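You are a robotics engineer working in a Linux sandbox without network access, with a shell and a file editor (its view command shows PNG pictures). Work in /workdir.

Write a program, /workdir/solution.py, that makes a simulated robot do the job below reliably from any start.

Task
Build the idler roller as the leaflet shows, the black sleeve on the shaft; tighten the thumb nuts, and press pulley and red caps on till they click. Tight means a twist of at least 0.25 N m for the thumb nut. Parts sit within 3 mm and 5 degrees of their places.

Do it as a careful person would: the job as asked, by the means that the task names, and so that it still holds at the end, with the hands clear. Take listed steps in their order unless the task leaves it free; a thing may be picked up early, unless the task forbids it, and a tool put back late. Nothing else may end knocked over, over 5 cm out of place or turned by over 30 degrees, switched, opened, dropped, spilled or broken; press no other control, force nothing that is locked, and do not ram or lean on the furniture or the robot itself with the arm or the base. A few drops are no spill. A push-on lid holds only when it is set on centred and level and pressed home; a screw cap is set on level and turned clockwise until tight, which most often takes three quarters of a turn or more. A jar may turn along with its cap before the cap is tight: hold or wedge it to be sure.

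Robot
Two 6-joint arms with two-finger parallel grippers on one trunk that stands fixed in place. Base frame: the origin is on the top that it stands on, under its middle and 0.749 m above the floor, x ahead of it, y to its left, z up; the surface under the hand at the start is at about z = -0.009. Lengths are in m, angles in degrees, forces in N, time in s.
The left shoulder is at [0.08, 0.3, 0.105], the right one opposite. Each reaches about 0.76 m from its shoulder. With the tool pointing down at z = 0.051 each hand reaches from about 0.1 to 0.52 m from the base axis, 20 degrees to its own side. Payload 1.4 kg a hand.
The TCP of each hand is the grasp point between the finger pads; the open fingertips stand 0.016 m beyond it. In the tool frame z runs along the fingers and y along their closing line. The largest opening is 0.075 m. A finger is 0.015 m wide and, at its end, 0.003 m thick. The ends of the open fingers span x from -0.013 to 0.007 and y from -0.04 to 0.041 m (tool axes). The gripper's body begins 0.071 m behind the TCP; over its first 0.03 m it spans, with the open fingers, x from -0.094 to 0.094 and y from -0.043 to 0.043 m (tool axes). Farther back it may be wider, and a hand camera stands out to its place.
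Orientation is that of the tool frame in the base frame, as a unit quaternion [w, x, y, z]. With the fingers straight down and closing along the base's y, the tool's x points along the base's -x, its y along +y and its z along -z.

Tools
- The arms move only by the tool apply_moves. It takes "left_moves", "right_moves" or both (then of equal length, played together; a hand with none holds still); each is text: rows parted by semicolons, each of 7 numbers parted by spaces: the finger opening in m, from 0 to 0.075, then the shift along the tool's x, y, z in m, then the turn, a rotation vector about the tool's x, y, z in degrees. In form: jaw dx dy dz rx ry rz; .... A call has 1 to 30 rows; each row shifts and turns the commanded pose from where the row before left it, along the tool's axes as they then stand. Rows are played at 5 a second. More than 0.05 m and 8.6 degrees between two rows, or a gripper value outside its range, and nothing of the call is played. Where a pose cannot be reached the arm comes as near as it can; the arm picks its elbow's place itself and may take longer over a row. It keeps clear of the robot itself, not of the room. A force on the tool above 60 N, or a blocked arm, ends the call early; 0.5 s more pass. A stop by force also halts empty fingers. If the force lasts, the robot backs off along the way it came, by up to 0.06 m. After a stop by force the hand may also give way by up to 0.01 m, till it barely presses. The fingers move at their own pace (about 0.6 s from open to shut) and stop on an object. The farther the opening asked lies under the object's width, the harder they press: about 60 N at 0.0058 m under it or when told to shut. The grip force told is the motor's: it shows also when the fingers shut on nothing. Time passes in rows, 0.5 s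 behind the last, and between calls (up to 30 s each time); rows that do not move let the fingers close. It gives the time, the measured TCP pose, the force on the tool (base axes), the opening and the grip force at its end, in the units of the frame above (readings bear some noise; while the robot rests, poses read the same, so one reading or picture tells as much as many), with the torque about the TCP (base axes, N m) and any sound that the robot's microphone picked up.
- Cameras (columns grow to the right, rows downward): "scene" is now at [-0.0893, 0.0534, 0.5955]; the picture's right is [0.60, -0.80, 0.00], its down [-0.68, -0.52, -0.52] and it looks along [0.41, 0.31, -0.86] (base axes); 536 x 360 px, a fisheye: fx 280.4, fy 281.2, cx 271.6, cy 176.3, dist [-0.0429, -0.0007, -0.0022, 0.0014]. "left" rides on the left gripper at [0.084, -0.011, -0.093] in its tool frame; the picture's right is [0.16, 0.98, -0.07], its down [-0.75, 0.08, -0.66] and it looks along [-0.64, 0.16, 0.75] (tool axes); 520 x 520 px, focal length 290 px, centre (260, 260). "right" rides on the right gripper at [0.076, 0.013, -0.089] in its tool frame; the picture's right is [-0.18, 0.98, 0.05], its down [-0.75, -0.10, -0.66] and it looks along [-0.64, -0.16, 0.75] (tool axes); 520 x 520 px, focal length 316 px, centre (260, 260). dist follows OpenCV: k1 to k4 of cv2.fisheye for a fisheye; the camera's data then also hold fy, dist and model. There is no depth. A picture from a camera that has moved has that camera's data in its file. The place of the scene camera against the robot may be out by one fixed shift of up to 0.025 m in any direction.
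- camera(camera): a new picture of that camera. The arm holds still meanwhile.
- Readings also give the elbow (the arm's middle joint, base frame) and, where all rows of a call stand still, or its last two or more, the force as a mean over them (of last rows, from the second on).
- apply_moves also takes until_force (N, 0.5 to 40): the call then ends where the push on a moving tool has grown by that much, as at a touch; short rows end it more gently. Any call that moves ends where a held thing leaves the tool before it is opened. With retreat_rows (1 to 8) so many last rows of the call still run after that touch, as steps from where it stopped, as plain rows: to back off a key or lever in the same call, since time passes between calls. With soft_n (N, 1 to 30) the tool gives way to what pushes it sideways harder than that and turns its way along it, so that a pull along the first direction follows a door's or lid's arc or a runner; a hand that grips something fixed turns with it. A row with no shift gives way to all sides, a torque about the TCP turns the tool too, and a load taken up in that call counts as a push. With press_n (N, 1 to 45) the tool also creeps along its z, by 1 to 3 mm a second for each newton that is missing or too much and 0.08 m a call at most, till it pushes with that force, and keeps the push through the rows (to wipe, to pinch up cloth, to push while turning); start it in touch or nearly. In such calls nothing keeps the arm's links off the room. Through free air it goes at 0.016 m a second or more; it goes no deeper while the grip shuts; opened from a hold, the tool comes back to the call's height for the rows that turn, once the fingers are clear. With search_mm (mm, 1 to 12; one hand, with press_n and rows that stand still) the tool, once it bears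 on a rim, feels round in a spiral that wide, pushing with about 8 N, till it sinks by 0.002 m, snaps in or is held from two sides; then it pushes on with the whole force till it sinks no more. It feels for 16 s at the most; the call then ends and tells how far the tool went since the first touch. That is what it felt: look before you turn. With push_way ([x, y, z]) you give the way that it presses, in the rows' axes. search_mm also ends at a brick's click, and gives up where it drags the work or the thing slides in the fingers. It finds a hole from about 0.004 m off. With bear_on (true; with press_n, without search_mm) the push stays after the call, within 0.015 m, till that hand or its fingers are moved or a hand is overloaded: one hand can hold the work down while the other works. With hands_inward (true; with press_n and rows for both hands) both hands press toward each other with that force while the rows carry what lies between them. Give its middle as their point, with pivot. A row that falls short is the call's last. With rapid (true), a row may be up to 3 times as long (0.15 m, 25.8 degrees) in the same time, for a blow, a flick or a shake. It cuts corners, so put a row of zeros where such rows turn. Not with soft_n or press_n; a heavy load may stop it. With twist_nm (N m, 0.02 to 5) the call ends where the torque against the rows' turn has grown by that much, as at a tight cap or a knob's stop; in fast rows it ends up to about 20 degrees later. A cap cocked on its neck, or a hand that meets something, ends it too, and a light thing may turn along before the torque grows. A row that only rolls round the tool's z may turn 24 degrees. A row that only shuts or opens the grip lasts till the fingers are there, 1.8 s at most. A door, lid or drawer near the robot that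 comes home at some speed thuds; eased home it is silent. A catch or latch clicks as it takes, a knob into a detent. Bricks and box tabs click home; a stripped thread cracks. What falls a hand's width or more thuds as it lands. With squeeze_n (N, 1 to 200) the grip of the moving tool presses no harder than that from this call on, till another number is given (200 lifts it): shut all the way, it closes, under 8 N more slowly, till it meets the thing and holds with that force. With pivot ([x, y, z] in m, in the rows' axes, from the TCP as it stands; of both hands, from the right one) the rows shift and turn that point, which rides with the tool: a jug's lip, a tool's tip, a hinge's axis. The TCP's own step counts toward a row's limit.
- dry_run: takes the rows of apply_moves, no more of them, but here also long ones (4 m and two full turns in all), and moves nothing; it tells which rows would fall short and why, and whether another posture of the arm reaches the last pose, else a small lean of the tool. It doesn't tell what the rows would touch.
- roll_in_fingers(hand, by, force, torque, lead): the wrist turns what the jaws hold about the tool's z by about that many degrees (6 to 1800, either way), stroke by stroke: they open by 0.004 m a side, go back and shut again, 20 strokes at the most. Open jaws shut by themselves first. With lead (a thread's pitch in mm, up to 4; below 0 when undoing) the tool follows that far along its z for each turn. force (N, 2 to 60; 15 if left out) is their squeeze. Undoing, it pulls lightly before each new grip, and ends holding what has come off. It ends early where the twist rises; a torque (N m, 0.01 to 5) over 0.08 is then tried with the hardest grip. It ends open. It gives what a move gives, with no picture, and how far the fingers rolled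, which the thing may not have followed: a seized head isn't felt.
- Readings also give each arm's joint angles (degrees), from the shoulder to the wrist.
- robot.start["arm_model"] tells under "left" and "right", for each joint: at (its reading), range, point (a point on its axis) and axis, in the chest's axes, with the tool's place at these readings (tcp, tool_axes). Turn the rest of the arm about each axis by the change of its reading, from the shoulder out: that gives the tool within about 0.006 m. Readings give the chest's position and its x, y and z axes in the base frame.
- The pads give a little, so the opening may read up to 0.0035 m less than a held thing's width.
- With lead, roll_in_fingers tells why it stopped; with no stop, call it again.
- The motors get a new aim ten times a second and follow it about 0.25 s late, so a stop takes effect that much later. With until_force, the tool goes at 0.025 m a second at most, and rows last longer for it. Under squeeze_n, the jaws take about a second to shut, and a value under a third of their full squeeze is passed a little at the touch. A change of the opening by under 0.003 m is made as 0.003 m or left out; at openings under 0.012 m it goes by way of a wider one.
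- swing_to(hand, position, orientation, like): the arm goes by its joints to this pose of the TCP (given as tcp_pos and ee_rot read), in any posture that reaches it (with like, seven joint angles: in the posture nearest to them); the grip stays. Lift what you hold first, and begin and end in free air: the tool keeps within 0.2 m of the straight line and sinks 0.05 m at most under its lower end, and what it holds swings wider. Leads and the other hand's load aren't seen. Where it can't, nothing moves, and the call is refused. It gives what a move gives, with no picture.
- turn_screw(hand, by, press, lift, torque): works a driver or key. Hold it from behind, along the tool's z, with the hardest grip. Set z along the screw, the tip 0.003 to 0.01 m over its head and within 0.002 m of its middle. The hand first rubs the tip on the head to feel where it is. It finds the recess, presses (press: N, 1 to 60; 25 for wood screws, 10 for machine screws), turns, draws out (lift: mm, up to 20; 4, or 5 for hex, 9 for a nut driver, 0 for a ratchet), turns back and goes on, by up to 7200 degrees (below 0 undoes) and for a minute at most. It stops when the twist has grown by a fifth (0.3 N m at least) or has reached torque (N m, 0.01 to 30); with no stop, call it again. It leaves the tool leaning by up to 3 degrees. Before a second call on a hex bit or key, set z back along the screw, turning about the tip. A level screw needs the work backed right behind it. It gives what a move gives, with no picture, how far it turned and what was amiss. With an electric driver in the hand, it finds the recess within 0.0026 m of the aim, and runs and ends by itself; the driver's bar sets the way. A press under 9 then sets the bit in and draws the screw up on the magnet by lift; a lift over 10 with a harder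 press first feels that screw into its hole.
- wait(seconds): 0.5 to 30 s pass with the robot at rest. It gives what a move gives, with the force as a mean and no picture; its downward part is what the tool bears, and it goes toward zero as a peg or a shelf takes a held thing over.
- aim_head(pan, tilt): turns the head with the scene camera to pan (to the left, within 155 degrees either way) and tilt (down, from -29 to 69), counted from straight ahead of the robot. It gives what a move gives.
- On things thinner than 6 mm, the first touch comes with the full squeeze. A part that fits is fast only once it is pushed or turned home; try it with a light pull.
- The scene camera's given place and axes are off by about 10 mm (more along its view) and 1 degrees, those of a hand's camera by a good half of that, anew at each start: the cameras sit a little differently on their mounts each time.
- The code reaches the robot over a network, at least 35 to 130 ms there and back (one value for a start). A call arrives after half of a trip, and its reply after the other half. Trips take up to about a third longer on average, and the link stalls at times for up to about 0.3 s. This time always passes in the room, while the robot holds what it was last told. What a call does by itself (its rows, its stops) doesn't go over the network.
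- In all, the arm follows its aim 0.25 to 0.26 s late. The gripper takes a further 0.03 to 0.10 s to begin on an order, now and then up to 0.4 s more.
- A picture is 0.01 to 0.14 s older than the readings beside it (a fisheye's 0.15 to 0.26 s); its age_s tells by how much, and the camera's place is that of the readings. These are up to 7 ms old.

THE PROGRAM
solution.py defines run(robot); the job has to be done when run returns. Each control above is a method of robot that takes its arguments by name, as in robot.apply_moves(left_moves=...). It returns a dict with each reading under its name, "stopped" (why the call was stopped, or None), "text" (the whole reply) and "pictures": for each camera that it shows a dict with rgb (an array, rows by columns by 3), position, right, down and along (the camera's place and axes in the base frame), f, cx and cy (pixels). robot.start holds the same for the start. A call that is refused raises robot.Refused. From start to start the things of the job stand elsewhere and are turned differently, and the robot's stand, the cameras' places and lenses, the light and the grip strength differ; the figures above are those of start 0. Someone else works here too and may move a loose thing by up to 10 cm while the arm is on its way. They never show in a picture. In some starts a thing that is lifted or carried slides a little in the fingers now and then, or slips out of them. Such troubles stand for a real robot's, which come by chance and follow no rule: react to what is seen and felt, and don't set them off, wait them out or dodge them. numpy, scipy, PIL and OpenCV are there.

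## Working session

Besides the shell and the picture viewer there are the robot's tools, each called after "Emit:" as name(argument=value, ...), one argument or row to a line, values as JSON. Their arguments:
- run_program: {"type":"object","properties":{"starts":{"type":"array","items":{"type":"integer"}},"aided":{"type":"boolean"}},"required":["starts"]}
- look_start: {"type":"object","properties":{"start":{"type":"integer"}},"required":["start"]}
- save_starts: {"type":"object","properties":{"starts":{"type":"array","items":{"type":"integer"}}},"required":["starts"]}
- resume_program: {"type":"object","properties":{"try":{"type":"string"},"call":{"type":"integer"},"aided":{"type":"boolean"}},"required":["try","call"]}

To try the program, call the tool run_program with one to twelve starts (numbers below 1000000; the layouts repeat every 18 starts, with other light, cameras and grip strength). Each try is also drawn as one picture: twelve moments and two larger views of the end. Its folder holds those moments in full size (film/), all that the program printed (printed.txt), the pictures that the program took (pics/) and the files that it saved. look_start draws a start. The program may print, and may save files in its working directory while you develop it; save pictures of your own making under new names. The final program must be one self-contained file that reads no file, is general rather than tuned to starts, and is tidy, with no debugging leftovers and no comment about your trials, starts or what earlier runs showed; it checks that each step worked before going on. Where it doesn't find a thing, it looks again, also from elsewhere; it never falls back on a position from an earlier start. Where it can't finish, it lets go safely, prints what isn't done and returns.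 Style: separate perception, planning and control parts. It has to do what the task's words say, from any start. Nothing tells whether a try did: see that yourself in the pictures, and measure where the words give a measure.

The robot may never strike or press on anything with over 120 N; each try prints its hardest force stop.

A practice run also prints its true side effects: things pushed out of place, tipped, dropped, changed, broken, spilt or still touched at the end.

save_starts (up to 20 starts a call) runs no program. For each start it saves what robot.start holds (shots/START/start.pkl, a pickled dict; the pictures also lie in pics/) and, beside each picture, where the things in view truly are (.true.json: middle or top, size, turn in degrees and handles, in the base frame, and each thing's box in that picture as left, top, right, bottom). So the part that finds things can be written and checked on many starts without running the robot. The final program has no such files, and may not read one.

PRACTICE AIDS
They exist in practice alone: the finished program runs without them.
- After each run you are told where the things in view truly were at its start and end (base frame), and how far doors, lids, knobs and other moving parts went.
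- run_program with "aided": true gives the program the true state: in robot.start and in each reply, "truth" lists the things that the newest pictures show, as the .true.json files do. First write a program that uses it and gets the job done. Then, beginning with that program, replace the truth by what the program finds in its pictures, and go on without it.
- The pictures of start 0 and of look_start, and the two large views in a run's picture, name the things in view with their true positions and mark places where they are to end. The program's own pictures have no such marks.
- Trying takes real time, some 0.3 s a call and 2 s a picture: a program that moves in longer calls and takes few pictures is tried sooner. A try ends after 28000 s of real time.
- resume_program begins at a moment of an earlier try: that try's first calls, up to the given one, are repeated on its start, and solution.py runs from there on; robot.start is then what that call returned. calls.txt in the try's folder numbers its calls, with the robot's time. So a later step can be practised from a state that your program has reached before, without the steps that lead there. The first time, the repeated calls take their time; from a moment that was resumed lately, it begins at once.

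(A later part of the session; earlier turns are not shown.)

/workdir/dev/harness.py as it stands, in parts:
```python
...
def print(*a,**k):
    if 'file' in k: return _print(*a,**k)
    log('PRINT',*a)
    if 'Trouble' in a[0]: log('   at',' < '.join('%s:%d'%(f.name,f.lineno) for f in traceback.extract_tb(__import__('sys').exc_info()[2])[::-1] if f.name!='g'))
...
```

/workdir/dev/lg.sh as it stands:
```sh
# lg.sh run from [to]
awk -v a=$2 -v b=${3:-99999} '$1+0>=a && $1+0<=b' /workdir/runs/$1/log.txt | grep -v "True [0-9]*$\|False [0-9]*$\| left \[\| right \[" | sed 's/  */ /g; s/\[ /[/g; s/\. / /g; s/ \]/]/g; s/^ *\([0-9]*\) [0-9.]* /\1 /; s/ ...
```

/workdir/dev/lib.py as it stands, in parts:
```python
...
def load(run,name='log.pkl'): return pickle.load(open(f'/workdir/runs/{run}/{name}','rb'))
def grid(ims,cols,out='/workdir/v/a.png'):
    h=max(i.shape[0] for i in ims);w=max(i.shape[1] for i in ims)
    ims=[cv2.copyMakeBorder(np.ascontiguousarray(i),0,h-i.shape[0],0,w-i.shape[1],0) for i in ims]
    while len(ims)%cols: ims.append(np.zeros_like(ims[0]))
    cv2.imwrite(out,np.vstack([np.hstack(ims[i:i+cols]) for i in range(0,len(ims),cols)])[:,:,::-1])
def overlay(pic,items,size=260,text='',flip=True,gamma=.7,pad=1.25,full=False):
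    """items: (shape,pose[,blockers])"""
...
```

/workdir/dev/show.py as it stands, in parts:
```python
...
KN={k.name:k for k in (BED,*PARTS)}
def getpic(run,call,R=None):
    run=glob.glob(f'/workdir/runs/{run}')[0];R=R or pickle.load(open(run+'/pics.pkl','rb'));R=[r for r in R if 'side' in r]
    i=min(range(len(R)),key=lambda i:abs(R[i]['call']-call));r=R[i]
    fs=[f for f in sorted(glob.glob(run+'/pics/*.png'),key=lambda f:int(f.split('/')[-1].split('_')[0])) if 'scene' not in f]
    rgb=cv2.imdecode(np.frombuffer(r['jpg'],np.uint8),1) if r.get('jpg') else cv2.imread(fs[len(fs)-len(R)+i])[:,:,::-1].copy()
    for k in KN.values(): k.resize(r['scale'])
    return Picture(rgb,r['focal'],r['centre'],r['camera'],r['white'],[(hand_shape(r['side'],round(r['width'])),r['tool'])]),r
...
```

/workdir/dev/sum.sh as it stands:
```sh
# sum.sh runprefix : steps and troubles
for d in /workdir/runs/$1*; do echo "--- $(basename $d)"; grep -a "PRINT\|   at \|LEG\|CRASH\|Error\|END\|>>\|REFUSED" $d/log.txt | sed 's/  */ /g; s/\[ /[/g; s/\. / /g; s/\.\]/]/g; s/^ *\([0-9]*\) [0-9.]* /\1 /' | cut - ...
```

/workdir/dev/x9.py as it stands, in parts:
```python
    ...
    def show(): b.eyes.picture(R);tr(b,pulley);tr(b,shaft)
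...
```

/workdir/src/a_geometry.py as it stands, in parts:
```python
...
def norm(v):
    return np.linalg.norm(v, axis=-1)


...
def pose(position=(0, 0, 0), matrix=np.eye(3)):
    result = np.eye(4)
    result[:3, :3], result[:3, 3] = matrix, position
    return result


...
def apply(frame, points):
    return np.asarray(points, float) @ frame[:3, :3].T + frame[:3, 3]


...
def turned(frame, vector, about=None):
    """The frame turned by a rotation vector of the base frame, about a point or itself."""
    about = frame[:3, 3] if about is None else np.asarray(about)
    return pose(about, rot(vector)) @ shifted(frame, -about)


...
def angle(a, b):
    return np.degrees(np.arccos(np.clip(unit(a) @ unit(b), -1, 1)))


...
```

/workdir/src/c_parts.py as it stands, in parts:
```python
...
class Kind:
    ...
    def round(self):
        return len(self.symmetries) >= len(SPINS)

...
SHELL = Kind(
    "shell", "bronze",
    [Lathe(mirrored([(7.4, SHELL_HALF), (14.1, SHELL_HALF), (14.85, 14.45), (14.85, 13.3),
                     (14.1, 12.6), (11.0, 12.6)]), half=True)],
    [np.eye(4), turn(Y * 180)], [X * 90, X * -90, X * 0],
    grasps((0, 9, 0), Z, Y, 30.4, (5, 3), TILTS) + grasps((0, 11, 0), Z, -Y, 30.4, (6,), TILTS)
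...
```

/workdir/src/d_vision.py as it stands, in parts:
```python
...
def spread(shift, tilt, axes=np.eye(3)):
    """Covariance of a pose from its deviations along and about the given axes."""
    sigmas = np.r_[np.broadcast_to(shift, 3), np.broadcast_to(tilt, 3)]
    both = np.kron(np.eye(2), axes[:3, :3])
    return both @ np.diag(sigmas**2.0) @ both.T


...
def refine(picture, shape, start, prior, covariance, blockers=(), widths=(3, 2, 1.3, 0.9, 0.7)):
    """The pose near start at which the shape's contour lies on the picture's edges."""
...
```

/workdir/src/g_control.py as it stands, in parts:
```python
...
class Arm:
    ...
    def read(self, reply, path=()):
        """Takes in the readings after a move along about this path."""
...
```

View /workdir/v/a.png

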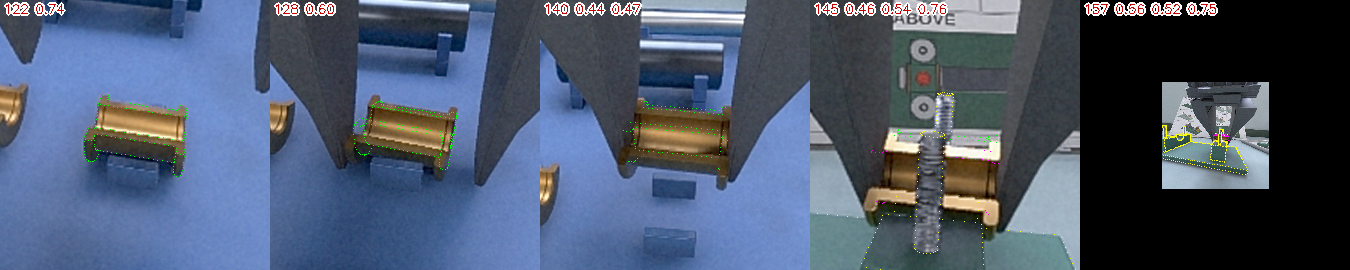

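```bash
cd /workdir && cat > /tmp/t.py <<'E'
import sys;__name__='x'
exec(open('/workdir/dev/show.py').read())
run='048_start16';R=load(run,'pics.pkl');ims=[]
for c in (122,124,127,140,143,145,157,198,201,203,224,268,275):
    P,r=getpic(run,c,R);t=min([t for t in r['truth'] if t['name']=='bearing shell'],key=lambda t:norm(np.array(t['centre'])*1000-r['tool'][:3,3]))
    f=[f for f in r['fits'] if f['kind']=='shell'][0];p=P.camera@f['prior'];T=r['tool']
    bl=[(KN[a].shape,b) for a,b in r['things'] if a=='bed']
    F=[refine(P,SHELL.shape,s,s,spread((2,.5,2),(1.5,8,1.5),T),bl) for s in [turned(p,T[:3,1]*a,apply(T,[0,0,10])) for a in range(-45,46,15)]]
    print(c,t['centre'],t['yaw'],t['tilt'],[(float(round(x.support,2)),int(angle(x.pose[:3,1],-Z))) for x in F])
    if c in (124,140,145,198,203): ims.append(overlay(P,[(SHELL.shape,max(F,key=lambda x:x.support).pose)],270,str(c),pad=1.8))
grid(ims,5)
E
python /tmp/t.py
```

```text
122 [0.556, 0.391, 0.007] 47.0 15 [(0.2, 32), (0.31, 32), (0.44, 4), (0.74, 14), (0.5, 23), (0.43, 42), (0.24, 66)]
124 [0.558, 0.389, 0.007] 41.0 6 [(0.45, 38), (0.59, 7), (0.67, 1), (0.66, 9), (0.56, 25), (0.54, 38), (0.36, 56)]
127 [0.558, 0.389, 0.007] 41.0 6 [(0.45, 15), (0.56, 6), (0.57, 7), (0.51, 4), (0.56, 33), (0.48, 37), (0.57, 61)]
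140 [0.557, 0.389, 0.031] 42.0 8 [(0.64, 44), (0.47, 8), (0.53, 3), (0.47, 9), (0.61, 32), (0.5, 43), (0.52, 61)]
143 [0.331, 0.088, 0.047] 31.0 20 [(0.62, 55), (0.54, 30), (0.5, 10), (0.47, 9), (0.76, 20), (0.65, 20), (0.52, 50)]
145 [0.336, 0.084, 0.034] 30.0 25 [(0.53, 37), (0.48, 27), (0.4, 15), (0.46, 1), (0.47, 14), (0.35, 30), (0.38, 44)]
157 [0.338, 0.082, 0.031] 31.0 32 [(0.89, 31), (0.56, 24), (0.43, 21), (0.56, 0), (0.49, 16), (0.38, 30), (0.41, 50)]
198 [0.559, 0.387, 0.031] 43.0 15 [(0.75, 15), (0.75, 15), (0.57, 6), (0.51, 13), (0.59, 17), (0.54, 59), (0.61, 61)]
201 [0.334, 0.083, 0.049] 32.0 27 [(0.58, 38), (0.73, 28), (0.55, 17), (0.52, 4), (0.5, 0), (0.61, 47), (0.62, 48)]
203 [0.336, 0.085, 0.035] 33.0 35 [(0.33, 38), (0.31, 26), (0.42, 5), (0.54, 0), (0.53, 11), (0.5, 28), (0.57, 50)]
224 [0.338, 0.082, 0.034] 34.0 44 [(0.41, 43), (0.38, 26), (0.52, 8), (0.64, 0), (0.49, 13), (0.57, 31), (0.57, 39)]
268 [0.329, 0.093, 0.049] 34.0 19 [(0.56, 48), (0.57, 29), (0.55, 23), (0.47, 2), (0.54, 9), (0.5, 16), (0.45, 32)]
275 [0.33, 0.094, 0.043] 33.0 6 [(0.39, 48), (0.43, 21), (0.42, 11), (0.55, 2), (0.48, 18), (0.56, 29), (0.36, 42)]
```

View /workdir/v/a.png

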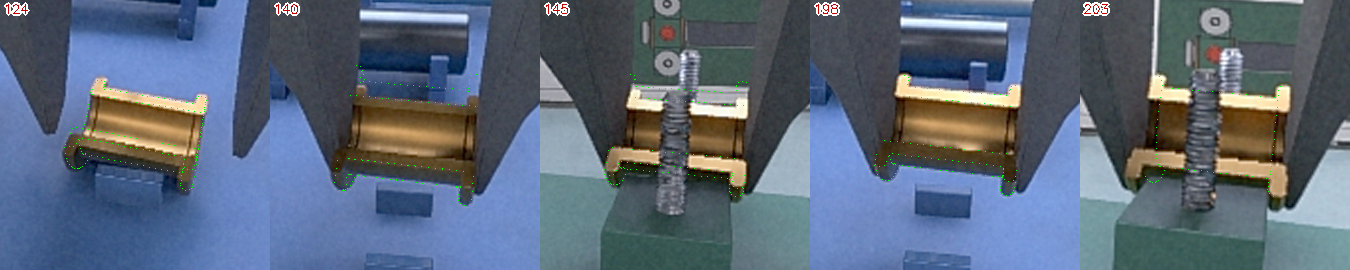

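```bash
cd /workdir && sed -i 's/F=\[refine(P,SHELL.shape,s,s,spread((2,.5,2),(1.5,8,1.5),T),bl) for s in .*/t0=time.time();F=[track(P,SHELL,s,spread((3,.5,3),(2,8,2),T),8,bl) for s in [turned(p,T[:3,1]*a,apply(p,SHELL.shape.middle)) for a in range(-36,37,12)]]/' /tmp/t.py; echo 'print(time.time()-t0)' >> /tmp/t.py; python /tmp/t.py | cut -d' ' -f1,6-
```

```text
122 15 [(0.49, 4), (0.74, 14), (0.74, 14), (0.74, 14), (0.74, 14), (0.6, 39), (0.58, 49)]
124 6 [(0.81, 6), (0.81, 6), (0.67, 1), (0.59, 8), (0.61, 28), (0.59, 37), (0.53, 52)]
127 6 [(0.8, 6), (0.79, 6), (0.79, 6), (0.59, 13), (0.58, 30), (0.53, 35), (0.53, 40)]
140 8 [(0.77, 8), (0.78, 8), (0.54, 3), (0.49, 12), (0.68, 34), (0.49, 42), (0.52, 45)]
143 20 [(0.63, 30), (0.84, 20), (0.53, 6), (0.47, 3), (0.62, 12), (0.67, 20), (0.51, 36)]
145 25 [(0.54, 38), (0.88, 25), (0.46, 4), (0.55, 7), (0.5, 9), (0.37, 16), (0.44, 35)]
157 32 [(0.9, 31), (0.63, 25), (0.45, 19), (0.53, 0), (0.46, 1), (0.45, 18), (0.6, 36)]
198 15 [(0.76, 15), (0.76, 15), (0.52, 4), (0.44, 6), (0.63, 29), (0.63, 29), (0.47, 43)]
201 27 [(0.62, 41), (0.73, 28), (0.53, 9), (0.6, 6), (0.61, 17), (0.62, 18), (0.55, 37)]
203 35 [(0.85, 35), (0.61, 27), (0.45, 23), (0.55, 0), (0.53, 11), (0.52, 12), (0.51, 29)]
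224 44 [(0.91, 44), (0.45, 26), (0.52, 8), (0.64, 0), (0.53, 1), (0.59, 23), (0.59, 33)]
268 19 [(0.69, 39), (0.8, 20), (0.63, 14), (0.53, 0), (0.66, 13), (0.59, 25), (0.51, 40)]
275 6 [(0.58, 30), (0.6, 29), (0.54, 12), (0.55, 1), (0.45, 11), (0.48, 15), (0.57, 34)]
0.12407684326171875
```

```bash
cd /workdir && sh dev/sum.sh 048_start1 | grep -m12 LEG; sh dev/lg.sh 048_start1 280 338 | grep -v "bed s0\|sleeve s0\|shaft s0" | cut -c1-110; python dev/show.py 048_start1 4 330 285:-:200 300:-:200 310:-:200 330:-:200
```

```text
89 LEG shell [106 628 4] left [9] None
119 LEG shell [125 573 4] left [9] None
149 LEG shaft [283 598 11] left [16] None
181 LEG sleeve [201 621 16] left [5] [120 -30 4]
207 LEG sleeve [122 -31 4] right [1] None
118 LEG shell [553 382 9] left [5] None
185 LEG shell [555 379 9] left [5] None
252 LEG shell [556 377 10] left [5] None
283 LEG shell [592 424 10] left [17] [210 120 13]
306 LEG shell [209 121 5] left [11] None
345 LEG shaft [659 249 14] left [12] None
383 LEG sleeve [629 338 22] left [3] [210 90 10]
281 settle False 6 [-0.7 -1.4 -0.4 0.1 -0.2 -0.5]
282 TRUTH sleeve [126 0.3 34] 16.0 90 belief [116.8 -0.6 33.8]
285 settle False 3 [2.2 -1.4 1.1 -0.1 0.4 0.2]
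288 settle False 3 [4.3 -0.9 3.5 1.1 -0.3 1.1]
291 settle False 3 [-1 -1 -0.5 1.7 0.4 2.6]
315 ramp ('r', [-10.6, 2.9, 38.6]) [0 -2 -0.] [-1 -4 4.]
316 ramp ('r', [-10.8, 3.1, 38.5]) [-0 -3 0.] [-3 -3 4.]
317 ramp ('r', [-10.7, 3.0, 38.0]) [-0 -2 -1.] [-3 -8 5.]
318 ramp ('r', [-10.9, 3.4, 38.8]) [-0 -2 -0.] [0 1 4.]
319 ramp ('r', [-13.4, 3.1, 38.6]) [-0 -3 1.] [1 -2 4.]
320 ramp ('r', [-13.2, 3.5, 38.1]) [-0 -3 1.] [-1 1 5.]
321 ramp ('r', [-13.3, 3.6, 37.9]) [-0 -3 -0.] [-2 -8 5.]
322 ramp ('r', [-13.2, 5.3, 36.4]) [-1 -4 1.] [-1 4 6.]
323 ramp ('r', [-14.6, 3.7, 36.6]) [-0 -3 1.] [-1 -7 3.]
324 ramp ('r', [-13.0, 7.4, 33.8]) [0 -3 1.] [-1 7 6.]
324 lower True [-9 3.7 2.3 1.7 -1.7 -0.7]
329 bed NOT SEEN s0.14 v0.48 [9.2 0 1.5 0.2 -0.2 -0.5] m23
329 measure False sleeve [0 0 35.1]
329 TRUTH sleeve [14.8 5 43] -85.0 96 belief [0 0 35.1]
335 bed NOT SEEN s0.20 v0.85 [-3 -0.4 -1.2 -0.1 0.3 0.1] m3
335 measure False sleeve [0 0 35.1]
335 TRUTH sleeve [12.4 2.3 41] -13.0 95 belief [0 0 35.1]
338 bed NOT SEEN s0.17 v0.84 [5 0.7 0.7 0.1 -0.2 -0.8] m6
338 measure False sleeve [0 0 35.1]
338 TRUTH sleeve [12.4 2.3 41] -13.0 95 belief [0 0 35.1]
338 PRINT Trouble with the sleeve: the sleeve does not sit at its place.
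338 at confirm:2065 < leave:2311 < slide_on_sleeve:2418 < persist:2282
```

View /workdir/v/a.png

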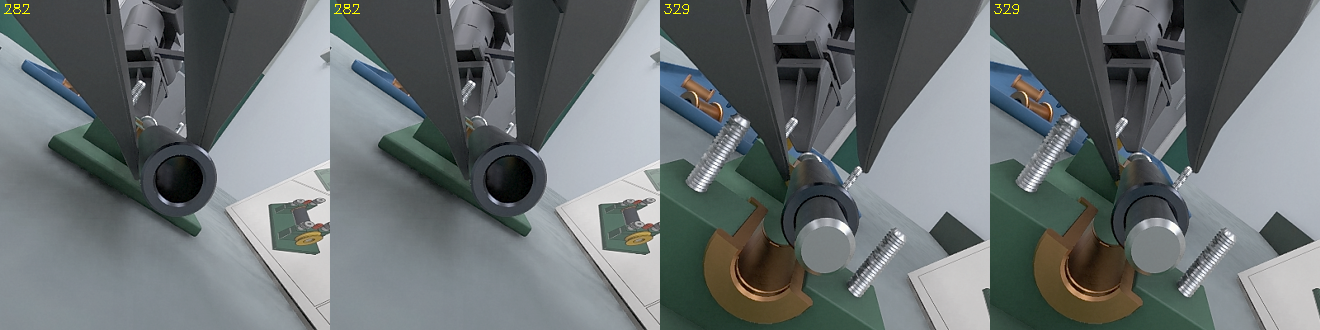

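```bash
cd /workdir && awk '$1>=207 && $1<=283' runs/048_start1/log.txt | sed 's/  */ /g; s/\[ /[/g; s/\. / /g; s/ \]/]/g; s/^ *\([0-9]*\) [0-9.]* /\1 /; s/ p[0-9]* / /; s/ ok / /' | grep -v "shaft s0\|measure\|settle" | cut -c1-90; python - <<'E'
import pickle,numpy as np
for r in pickle.load(open('/workdir/runs/048_start1/pics.pkl','rb')):
    if 207<r['call']<340 and r.get('side')=='right':
        t=[t for t in r['truth'] if t['name']=='roller sleeve'];b=[t for t in r['truth'] if t['name']=='bearing bed']
        if r['call'] in (222,224,282,329) : print(r['call'],r['joints'].round(),r['tool'][:3,2].round(2),r['width'])
        print(r['call'],b and (b[0]['centre'][:2],b[0]['yaw']),end='; ')
E
```

```text
207 sleeve s0.92 v1.00 [2.4 0.5 -0.2 0 0 -0.1] m1
207 LEG sleeve [122 -31 4.] right [1] None
214 sleeve s0.89 v1.00 [1.5 -3.3 0 -0.8 0.1 -0.2] m3
216 sleeve s0.88 v1.00 [0.4 -0.4 0.2 -0.3 0 -0.1] m1
218 sleeve s0.76 v1.00 [0.6 -0.2 -0.3 0.3 0.1 0.2] m5
221 grip 23.0 24.02 [-0.5 0 -0.4 0 0 0]
223 sleeve s0.76 v0.81 [-0.3 -0.5 -0.3 0.3 0.1 -0.3] m1
223 sleeve s0.77 v0.81 [-0.3 -0.5 -0.3 0.3 0.1 -0.3] m1
226 bed s0.85 v0.47 [-1.3 0.2 0.5 0.2 0.1 0.2] m2
226 shaft NOT SEEN s0.00 v0.00 [0 0 0 0 0 0.] m0
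226 TRUTH shaft [-8.2 0.3 35] -164.0 90 belief [-11 -0 35.]
227 bed s0.84 v0.48 [-0.6 -1.1 -1 0.3 0.2 -0.1] m45
227 sleeve s0.79 v0.81 [-0.1 0 -0 -0 -0 0] m0
227 sleeve s0.79 v0.81 [-0.1 0.1 -0 -0.1 -0 0] m0
229 bed s0.76 v0.42 [0.4 1 1.4 0.1 -0.1 0] m2
229 sleeve s0.82 v0.81 [-0 -0 -0 -0 -0 -0.] m0
229 sleeve s0.82 v0.81 [-0 -0.1 -0 -0 -0 -0] m0
234 bed s0.80 v0.86 [1 0.9 0.6 0.1 0.3 -0.2] m6
234 TRUTH shaft [-9.2 0.6 35] -164.0 90 belief [-8.9 -0 35.1]
236 bed s0.80 v0.80 [0 0.2 0.5 0 0.2 0] m3
236 TRUTH shaft [-9.2 0.6 35] -164.0 90 belief [-8.8 -0 35.1]
238 bed s0.81 v0.80 [0.1 0.2 0.2 0 0.1 0] m1
238 TRUTH shaft [-9.2 0.6 35] -164.0 90 belief [-8.9 -0 35.1]
240 bed s0.78 v0.19 [-2.6 0.5 0.3 0.1 -0.1 0.5] m8
240 sleeve s0.82 v0.81 [0 -0 0 0.3 0.1 0.1] m2
240 sleeve s0.81 v0.81 [0 -0.1 0 0.4 0.1 0.1] m0
247 bed s0.57 v0.42 [2.4 1.1 1.1 0.1 -0.2 -0.1] m12
247 sleeve s0.74 v0.81 [0 -0 0 0.1 0 0] m0
247 sleeve s0.74 v0.81 [0 -0.1 0 0.1 0 0] m0
254 bed s0.60 v0.38 [-0.1 1.1 0.2 -0.1 -0.1 0.2] m6
254 sleeve s0.78 v0.81 [0 -0 -0 -0 -0 -0.] m0
254 sleeve s0.78 v0.81 [0 -0 -0 -0 -0 -0.1] m0
261 bed s0.56 v0.38 [-0 0.3 -0.1 -0 0 0.1] m1
261 sleeve s0.81 v0.81 [0 -0 0 0 0 -0.] m0
261 sleeve s0.81 v0.81 [0 -0.1 0.1 0.1 0 -0.1] m0
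268 bed s0.56 v0.38 [-0 0.3 -0 -0 0 0] m0
268 sleeve s0.83 v0.81 [0 -0 0 0 0 -0.] m0
268 sleeve s0.83 v0.81 [0 -0.1 0 0 0 -0.1] m0
275 bed s0.56 v0.38 [-0 0.1 -0.1 -0 0 0] m0
275 sleeve s0.83 v0.81 [0 -0 -0 -0 -0 -0.] m0
275 sleeve s0.83 v0.81 [0 -0 -0 -0 -0 -0.] m0
282 bed s0.57 v0.38 [0.1 0.1 -0 -0 0.1 -0.1] m1
282 sleeve s0.82 v0.81 [0 -0 -0 0 0 -0.] m0
282 sleeve s0.82 v0.81 [0 -0 -0 -0 -0 -0.] m0
282 TRUTH sleeve [126 0.3 34] 16.0 90 belief [116.8 -0.6 33.8]
214 ([0.316, 0.326], 106.0); 216 ([0.316, 0.326], 106.0); 218 ([0.316, 0.326], 106.0); 223 ([0.316, 0.326], 106.0); 226 ([0.316, 0.326], 106.0); 227 ([0.316, 0.326], 106.0); 229 ([0.316, 0.326], 106.0); 240 ([0.316, 0.326], 106.0); 247 ([0.313, 0.338], 106.0); 254 ([0.313, 0.338], 106.0); 261 ([0.313, 0.338], 106.0); 268 ([0.313, 0.338], 106.0); 275 ([0.313, 0.338], 106.0); 282 [ 61.  37.   5. -95.   8.  52.] [ 0.27  0.75 -0.6 ] 23.0
282 ([0.313, 0.338], 106.0); 329 [ 71.  60. -44. -68.  -2.  48.] [ 0.3   0.73 -0.62] 32.7
329 ([0.314, 0.348], 98.0); 
```

```bash
cd /workdir && sh dev/lg.sh 048_start8 385 540 | grep "LEG\|FLIP\|grip" | cut -c1-100; python - <<'E'
import pickle,numpy as np
for r in pickle.load(open('/workdir/runs/048_start8/pics.pkl','rb')):
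    if 385<r['call']<500 and 'tool' in r:
        t=[t for t in r['truth'] if t['name']=='bearing shell'];f=[f for f in r['fits'] if f['kind']=='shell']
        if t and f: t=min(t,key=lambda t:np.linalg.norm(np.array(t['centre'])*1000-r['tool'][:3,3]));print(r['call'],t['tilt'],round(f[-1]['support'],2),end='; ')
E
echo; sh dev/lg.sh 048_start8 1322 1362 | grep -v "bed s0\|red cap s0\|measure" | cut -c1-100; python dev/show.py 048_start8 4 330 1333:-:70 1339:-:70 1366:red:6 1403:-:70
```

```text
399 grip 29.1 29.63 [0 0 -0.4 0 0 0]
422 grip 29.1 29.63 [-1.4 0 0 0 0 0]
452 grip 29.1 29.63 [-0.6 0 -0.5 0 0 0]
483 grip 29.1 29.63 [-2 0 0.4 0 0 0]
520 grip 19.5 21.44 [1 0 0.8 0 0 0]
390 180 0.68; 391 180 0.7; 393 180 0.71; 396 180 0.7; 401 180 0.71; 404 179 0.74; 411 180 0.74; 414 180 0.7; 415 180 0.71; 417 180 0.72; 419 180 0.69; 424 180 0.7; 427 179 0.75; 454 180 0.72; 457 178 0.7; 485 180 0.63; 488 179 0.65; 495 180 0.62; 
1322 bearing cap s0.59 v0.36 [0.4 0 0.1 -0 0.1 0.5] m1
1322 TRUTH bearing cap [56 -0 47.] -90.0 0 belief [55.3 0.3 46.7]
1327 settle True 2 [0.1 -0.4 0.1 0 -0.4 3.3]
1328 TRUTH red cap [55 -0 69.] -100.0 1 belief [54.8 0.2 67.9]
1329 lower True [0.7 -1 -0.1 -1.3 -0.5 -3.1]
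1333 TRUTH red cap [56 -0 60.] -100.0 0 belief [55.7 -0.7 61]
1333 == RESULT 15 True she[55 -0 27.]/0 she[-55 0 27.]/0 she[-55 0 42.]/180 she[56 -0 42.]/180 sha[4
1333 == CHECKPOINT setting on the right red cap cpu 83.47
1333 == STEP 16 pressing the right red cap home
1338 TRUTH red cap [56 -0 60.] -100.0 0 belief [55.7 0.1 60.1]
1340 TRUTH red cap [56 -0 60.] -100.0 0 belief [55.8 -0.2 60.1]
1342 TRUTH red cap [56 -0 60.] -100.0 0 belief [55.7 -0.3 60.2]
1343 settle True 1 [-1 0.2 0.6 -0.1 -0 0.3]
1344 ramp ('l', [57.3, 0.6, 67.0]) [-1 2 4.] [1 -2 2.]
1345 ramp ('l', [57.3, 0.5, 66.7]) [-1 1 8.] [2 -1 2.]
1346 ramp ('l', [57.1, 0.4, 66.5]) [-0 -1 12.] [2 -2 1.]
1347 ramp ('l', [56.9, 0.2, 65.8]) [1 -0 14.] [1 -2 2.]
1348 ramp ('l', [56.8, 0.1, 65.5]) [-0 1 18.] [2 -1 2.]
1349 ramp ('l', [56.8, 0.1, 65.3]) [-0 0 21.] [1 -2 1.]
1350 ramp ('l', [56.8, -0.0, 65.0]) [0 0 22.] [2 -3 2.]
1351 ramp ('l', [55.4, -1.2, 63.2]) [0 0 26.] [2 -2 1.]
1352 ramp ('l', [55.1, -1.4, 60.3]) [0 -0 29.] [3 -2 2.]
1353 ramp ('l', [55.0, -2.2, 58.3]) [0 0 30.] [2 -2 2.]
1354 ramp ('l', [55.0, -2.2, 58.2]) [-1 -0 34.] [2 -2 2.]
1355 ramp ('l', [55.0, -2.3, 58.0]) [0 -1 36.] [2 -2 1.]
1356 ramp ('l', [54.9, -2.3, 57.7]) [-1 2 38.] [2 -3 1.]
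1357 ramp ('l', [54.9, -2.3, 57.5]) [-1 1 41.] [2 -2 2.]
1358 ramp ('l', [54.9, -2.3, 57.2]) [-1 2 44.] [2 -1 3.]
1359 ramp ('l', [54.9, -2.3, 57.0]) [-1 1 47.] [2 -2 1.]
1360 ramp ('l', [54.9, -2.3, 56.8]) [-1 1 49.] [1 -1 2.]
1361 ramp ('l', [56.7, -0.9, 65.8]) [-1 0 -0.] [3 -2 1.]
1362 PRINT Trouble with pressing the right red cap home: the red cap did not click.
1362 at press_red_cap:2564 < persist:2282
```

View /workdir/v/a.png

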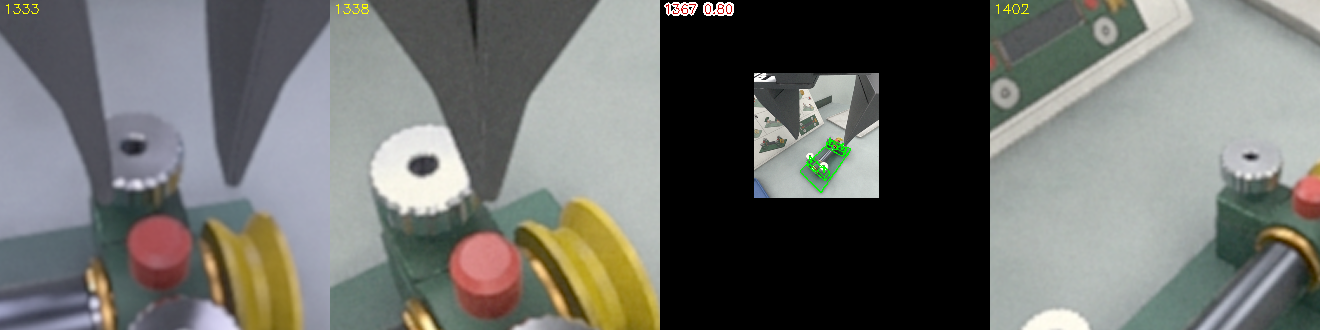

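```bash
cd /workdir && sh dev/lg.sh 048_start8 1363 1481 | grep "ramp\|TRUTH red\|>>\|lower\|PRINT" | sed "s/ramp ('\(.\)', /\1/; s/TRUTH red cap/T/; s/belief.*//" | cut -c1-60 | paste -sd' ' | fold -w 4000; grep -a " LEG" runs/048_start8/log.txt | awk '$1>380 && $1<610' | sed 's/  */ /g'; python - <<'E'
import pickle,numpy as np
for r in pickle.load(open('/workdir/runs/048_start8/pics.pkl','rb')):
    if r['call'] in (1342,1375,1377,1376,1408,1409,1407,1466,1467,1468) : print(r['call'],r['side'],r['joints'].round(),r['tool'][:3,:3].round(2).tolist(),r['width'])
E
```

```text
1370 T [56 -0 59.] -100.0 3  1372 T [56 -0 59.] -100.0 3  1374 T [56 -0 59.] -100.0 3  1379 l[56.0, -0.8, 64.9]) [-1 -0 4.] [2 -2 2.] 1380 l[56.0, -0.8, 64.6]) [0 0 7.] [2 -2 3.] 1381 l[55.9, -0.8, 64.3]) [0 1 10.] [2 -2 1.] 1382 l[55.9, -0.8, 64.3]) [-1 0 16.] [2 -2 2.] 1383 l[55.9, -0.8, 64.2]) [0 -0 19.] [2 -2 1.] 1384 l[55.9, -0.9, 64.0]) [1 -1 22.] [2 -2 1.] 1385 l[55.8, -0.9, 63.6]) [-2 0 25.] [2 -2 2.] 1386 l[55.4, -1.3, 62.0]) [-1 1 27.] [2 -1 1.] 1387 l[54.3, -2.2, 59.4]) [0 1 28.] [2 -2 1.] 1388 l[54.2, -2.3, 58.5]) [1 0 30.] [1 -2 2.] 1389 l[54.2, -2.4, 58.3]) [-0 1 34.] [2 -2 2.] 1390 l[54.3, -2.6, 58.0]) [-1 0 36.] [2 -1 2.] 1391 l[54.3, -2.7, 57.8]) [-1 2 39.] [1 -2 2.] 1392 l[54.6, -3.1, 57.6]) [-0 1 43.] [3 -1 2.] 1393 l[54.5, -3.1, 57.2]) [-0 2 45.] [2 -3 2.] 1394 l[54.4, -3.2, 57.0]) [0 -0 49.] [1 -2 2.] 1395 l[54.3, -3.2, 56.9]) [-1 0 50.] [1 -2 2.] 1396 l[56.6, -1.4, 64.9]) [0 -1 2.] [2 -2 2.] 1397 PRINT Trouble with pressing the right red cap home: the 1405 T [56 -0 59.] -100.0 3  1407 T [56 -0 59.] -100.0 3  1409 T [56 -0 59.] -100.0 3  1410 >> apply_moves {} heard: snap 1410 l[55.7, -0.9, 65.2]) [1 -0 8.] [3 -2 2.] 1411 l[55.7, -0.9, 65.3]) [-0 1 2.] [2 -2 2.] 1452 T [-55 0 69.]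 110.0 1  1453 lower True [0.7 0.3 -0.8 -1.1 -0.4 -0.9] 1457 T [-54 0 60.] 110.0 0  1463 T [-54 0 60.] 110.0 0  1465 T [-54 0 60.] 110.0 0  1467 T [-54 0 60.] 110.0 0  1471 l[-53.9, 1.1, 66.5]) [-1 -0 5.] [2 -1 1.] 1472 l[-53.9, 1.1, 66.4]) [0 0 9.] [2 -1 2.] 1473 l[-53.9, 1.1, 66.3]) [-1 0 11.] [2 -2 2.] 1474 l[-54.1, 0.8, 66.0]) [0 -2 15.] [2 -2 3.] 1475 l[-54.1, 0.8, 65.8]) [2 -1 19.] [3 -2 1.] 1476 l[-54.1, 0.8, 65.4]) [0 1 19.] [2 -1 1.] 1477 l[-54.3, 0.5, 64.8]) [1 -1 24.] [2 -2 1.] 1478 l[-55.1, -0.6, 63.7]) [1 -2 25.] [2 -2 1.] 1479 >> apply_moves {} heard: snap 1479 l[-55.2, -0.8, 60.8]) [1 -0 27.] [2 -2 2.] 1480 l[-54.0, 1.0, 65.2]) [2 -1 2.] [2 -1 1.]
 385 544.0 LEG shell [274. 302. 8.] left [27] [150. 60. -3.]
 411 583.3 LEG shell [149. 61. 4.] left [27] [180. 0. -3.]
 436 612.1 LEG shell [180. 1. 4.] left [27] [180. 90. -3.]
 464 644.7 LEG shell [180. 92. 4.] right [27] [210. -60. -3.]
 503 710.5 LEG shell [213. -63. 4.] left [33] None
 534 747.0 LEG shell [247. 364. 7.] left [27] [150. 60. -4.]
 557 779.6 LEG shell [149. 61. 3.] left [27] [180. 0. -4.]
 581 808.8 LEG shell [180. 1. 3.] left [33] None
 608 840.0 LEG bearing cap [ 376. -281. 12.] right [9] None
1342 left [-48.  28. -11. -18.   1.   7.] [[-0.76, 0.64, 0.08], [0.64, 0.77, -0.02], [-0.07, 0.03, -1.0]] 0.0
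1407 left [-48.  28. -14. -17.   1.   7.] [[-0.76, 0.64, 0.08], [0.64, 0.76, -0.02], [-0.08, 0.03, -1.0]] 0.0
1409 left [-48.  28. -11. -19.   1.   7.] [[-0.76, 0.64, 0.08], [0.64, 0.77, -0.03], [-0.08, 0.03, -1.0]] 0.0
1467 left [-33.  16.   6. -19.   4.  23.] [[-0.98, 0.17, 0.05], [0.18, 0.98, 0.07], [-0.04, 0.08, -1.0]] 0.0
```

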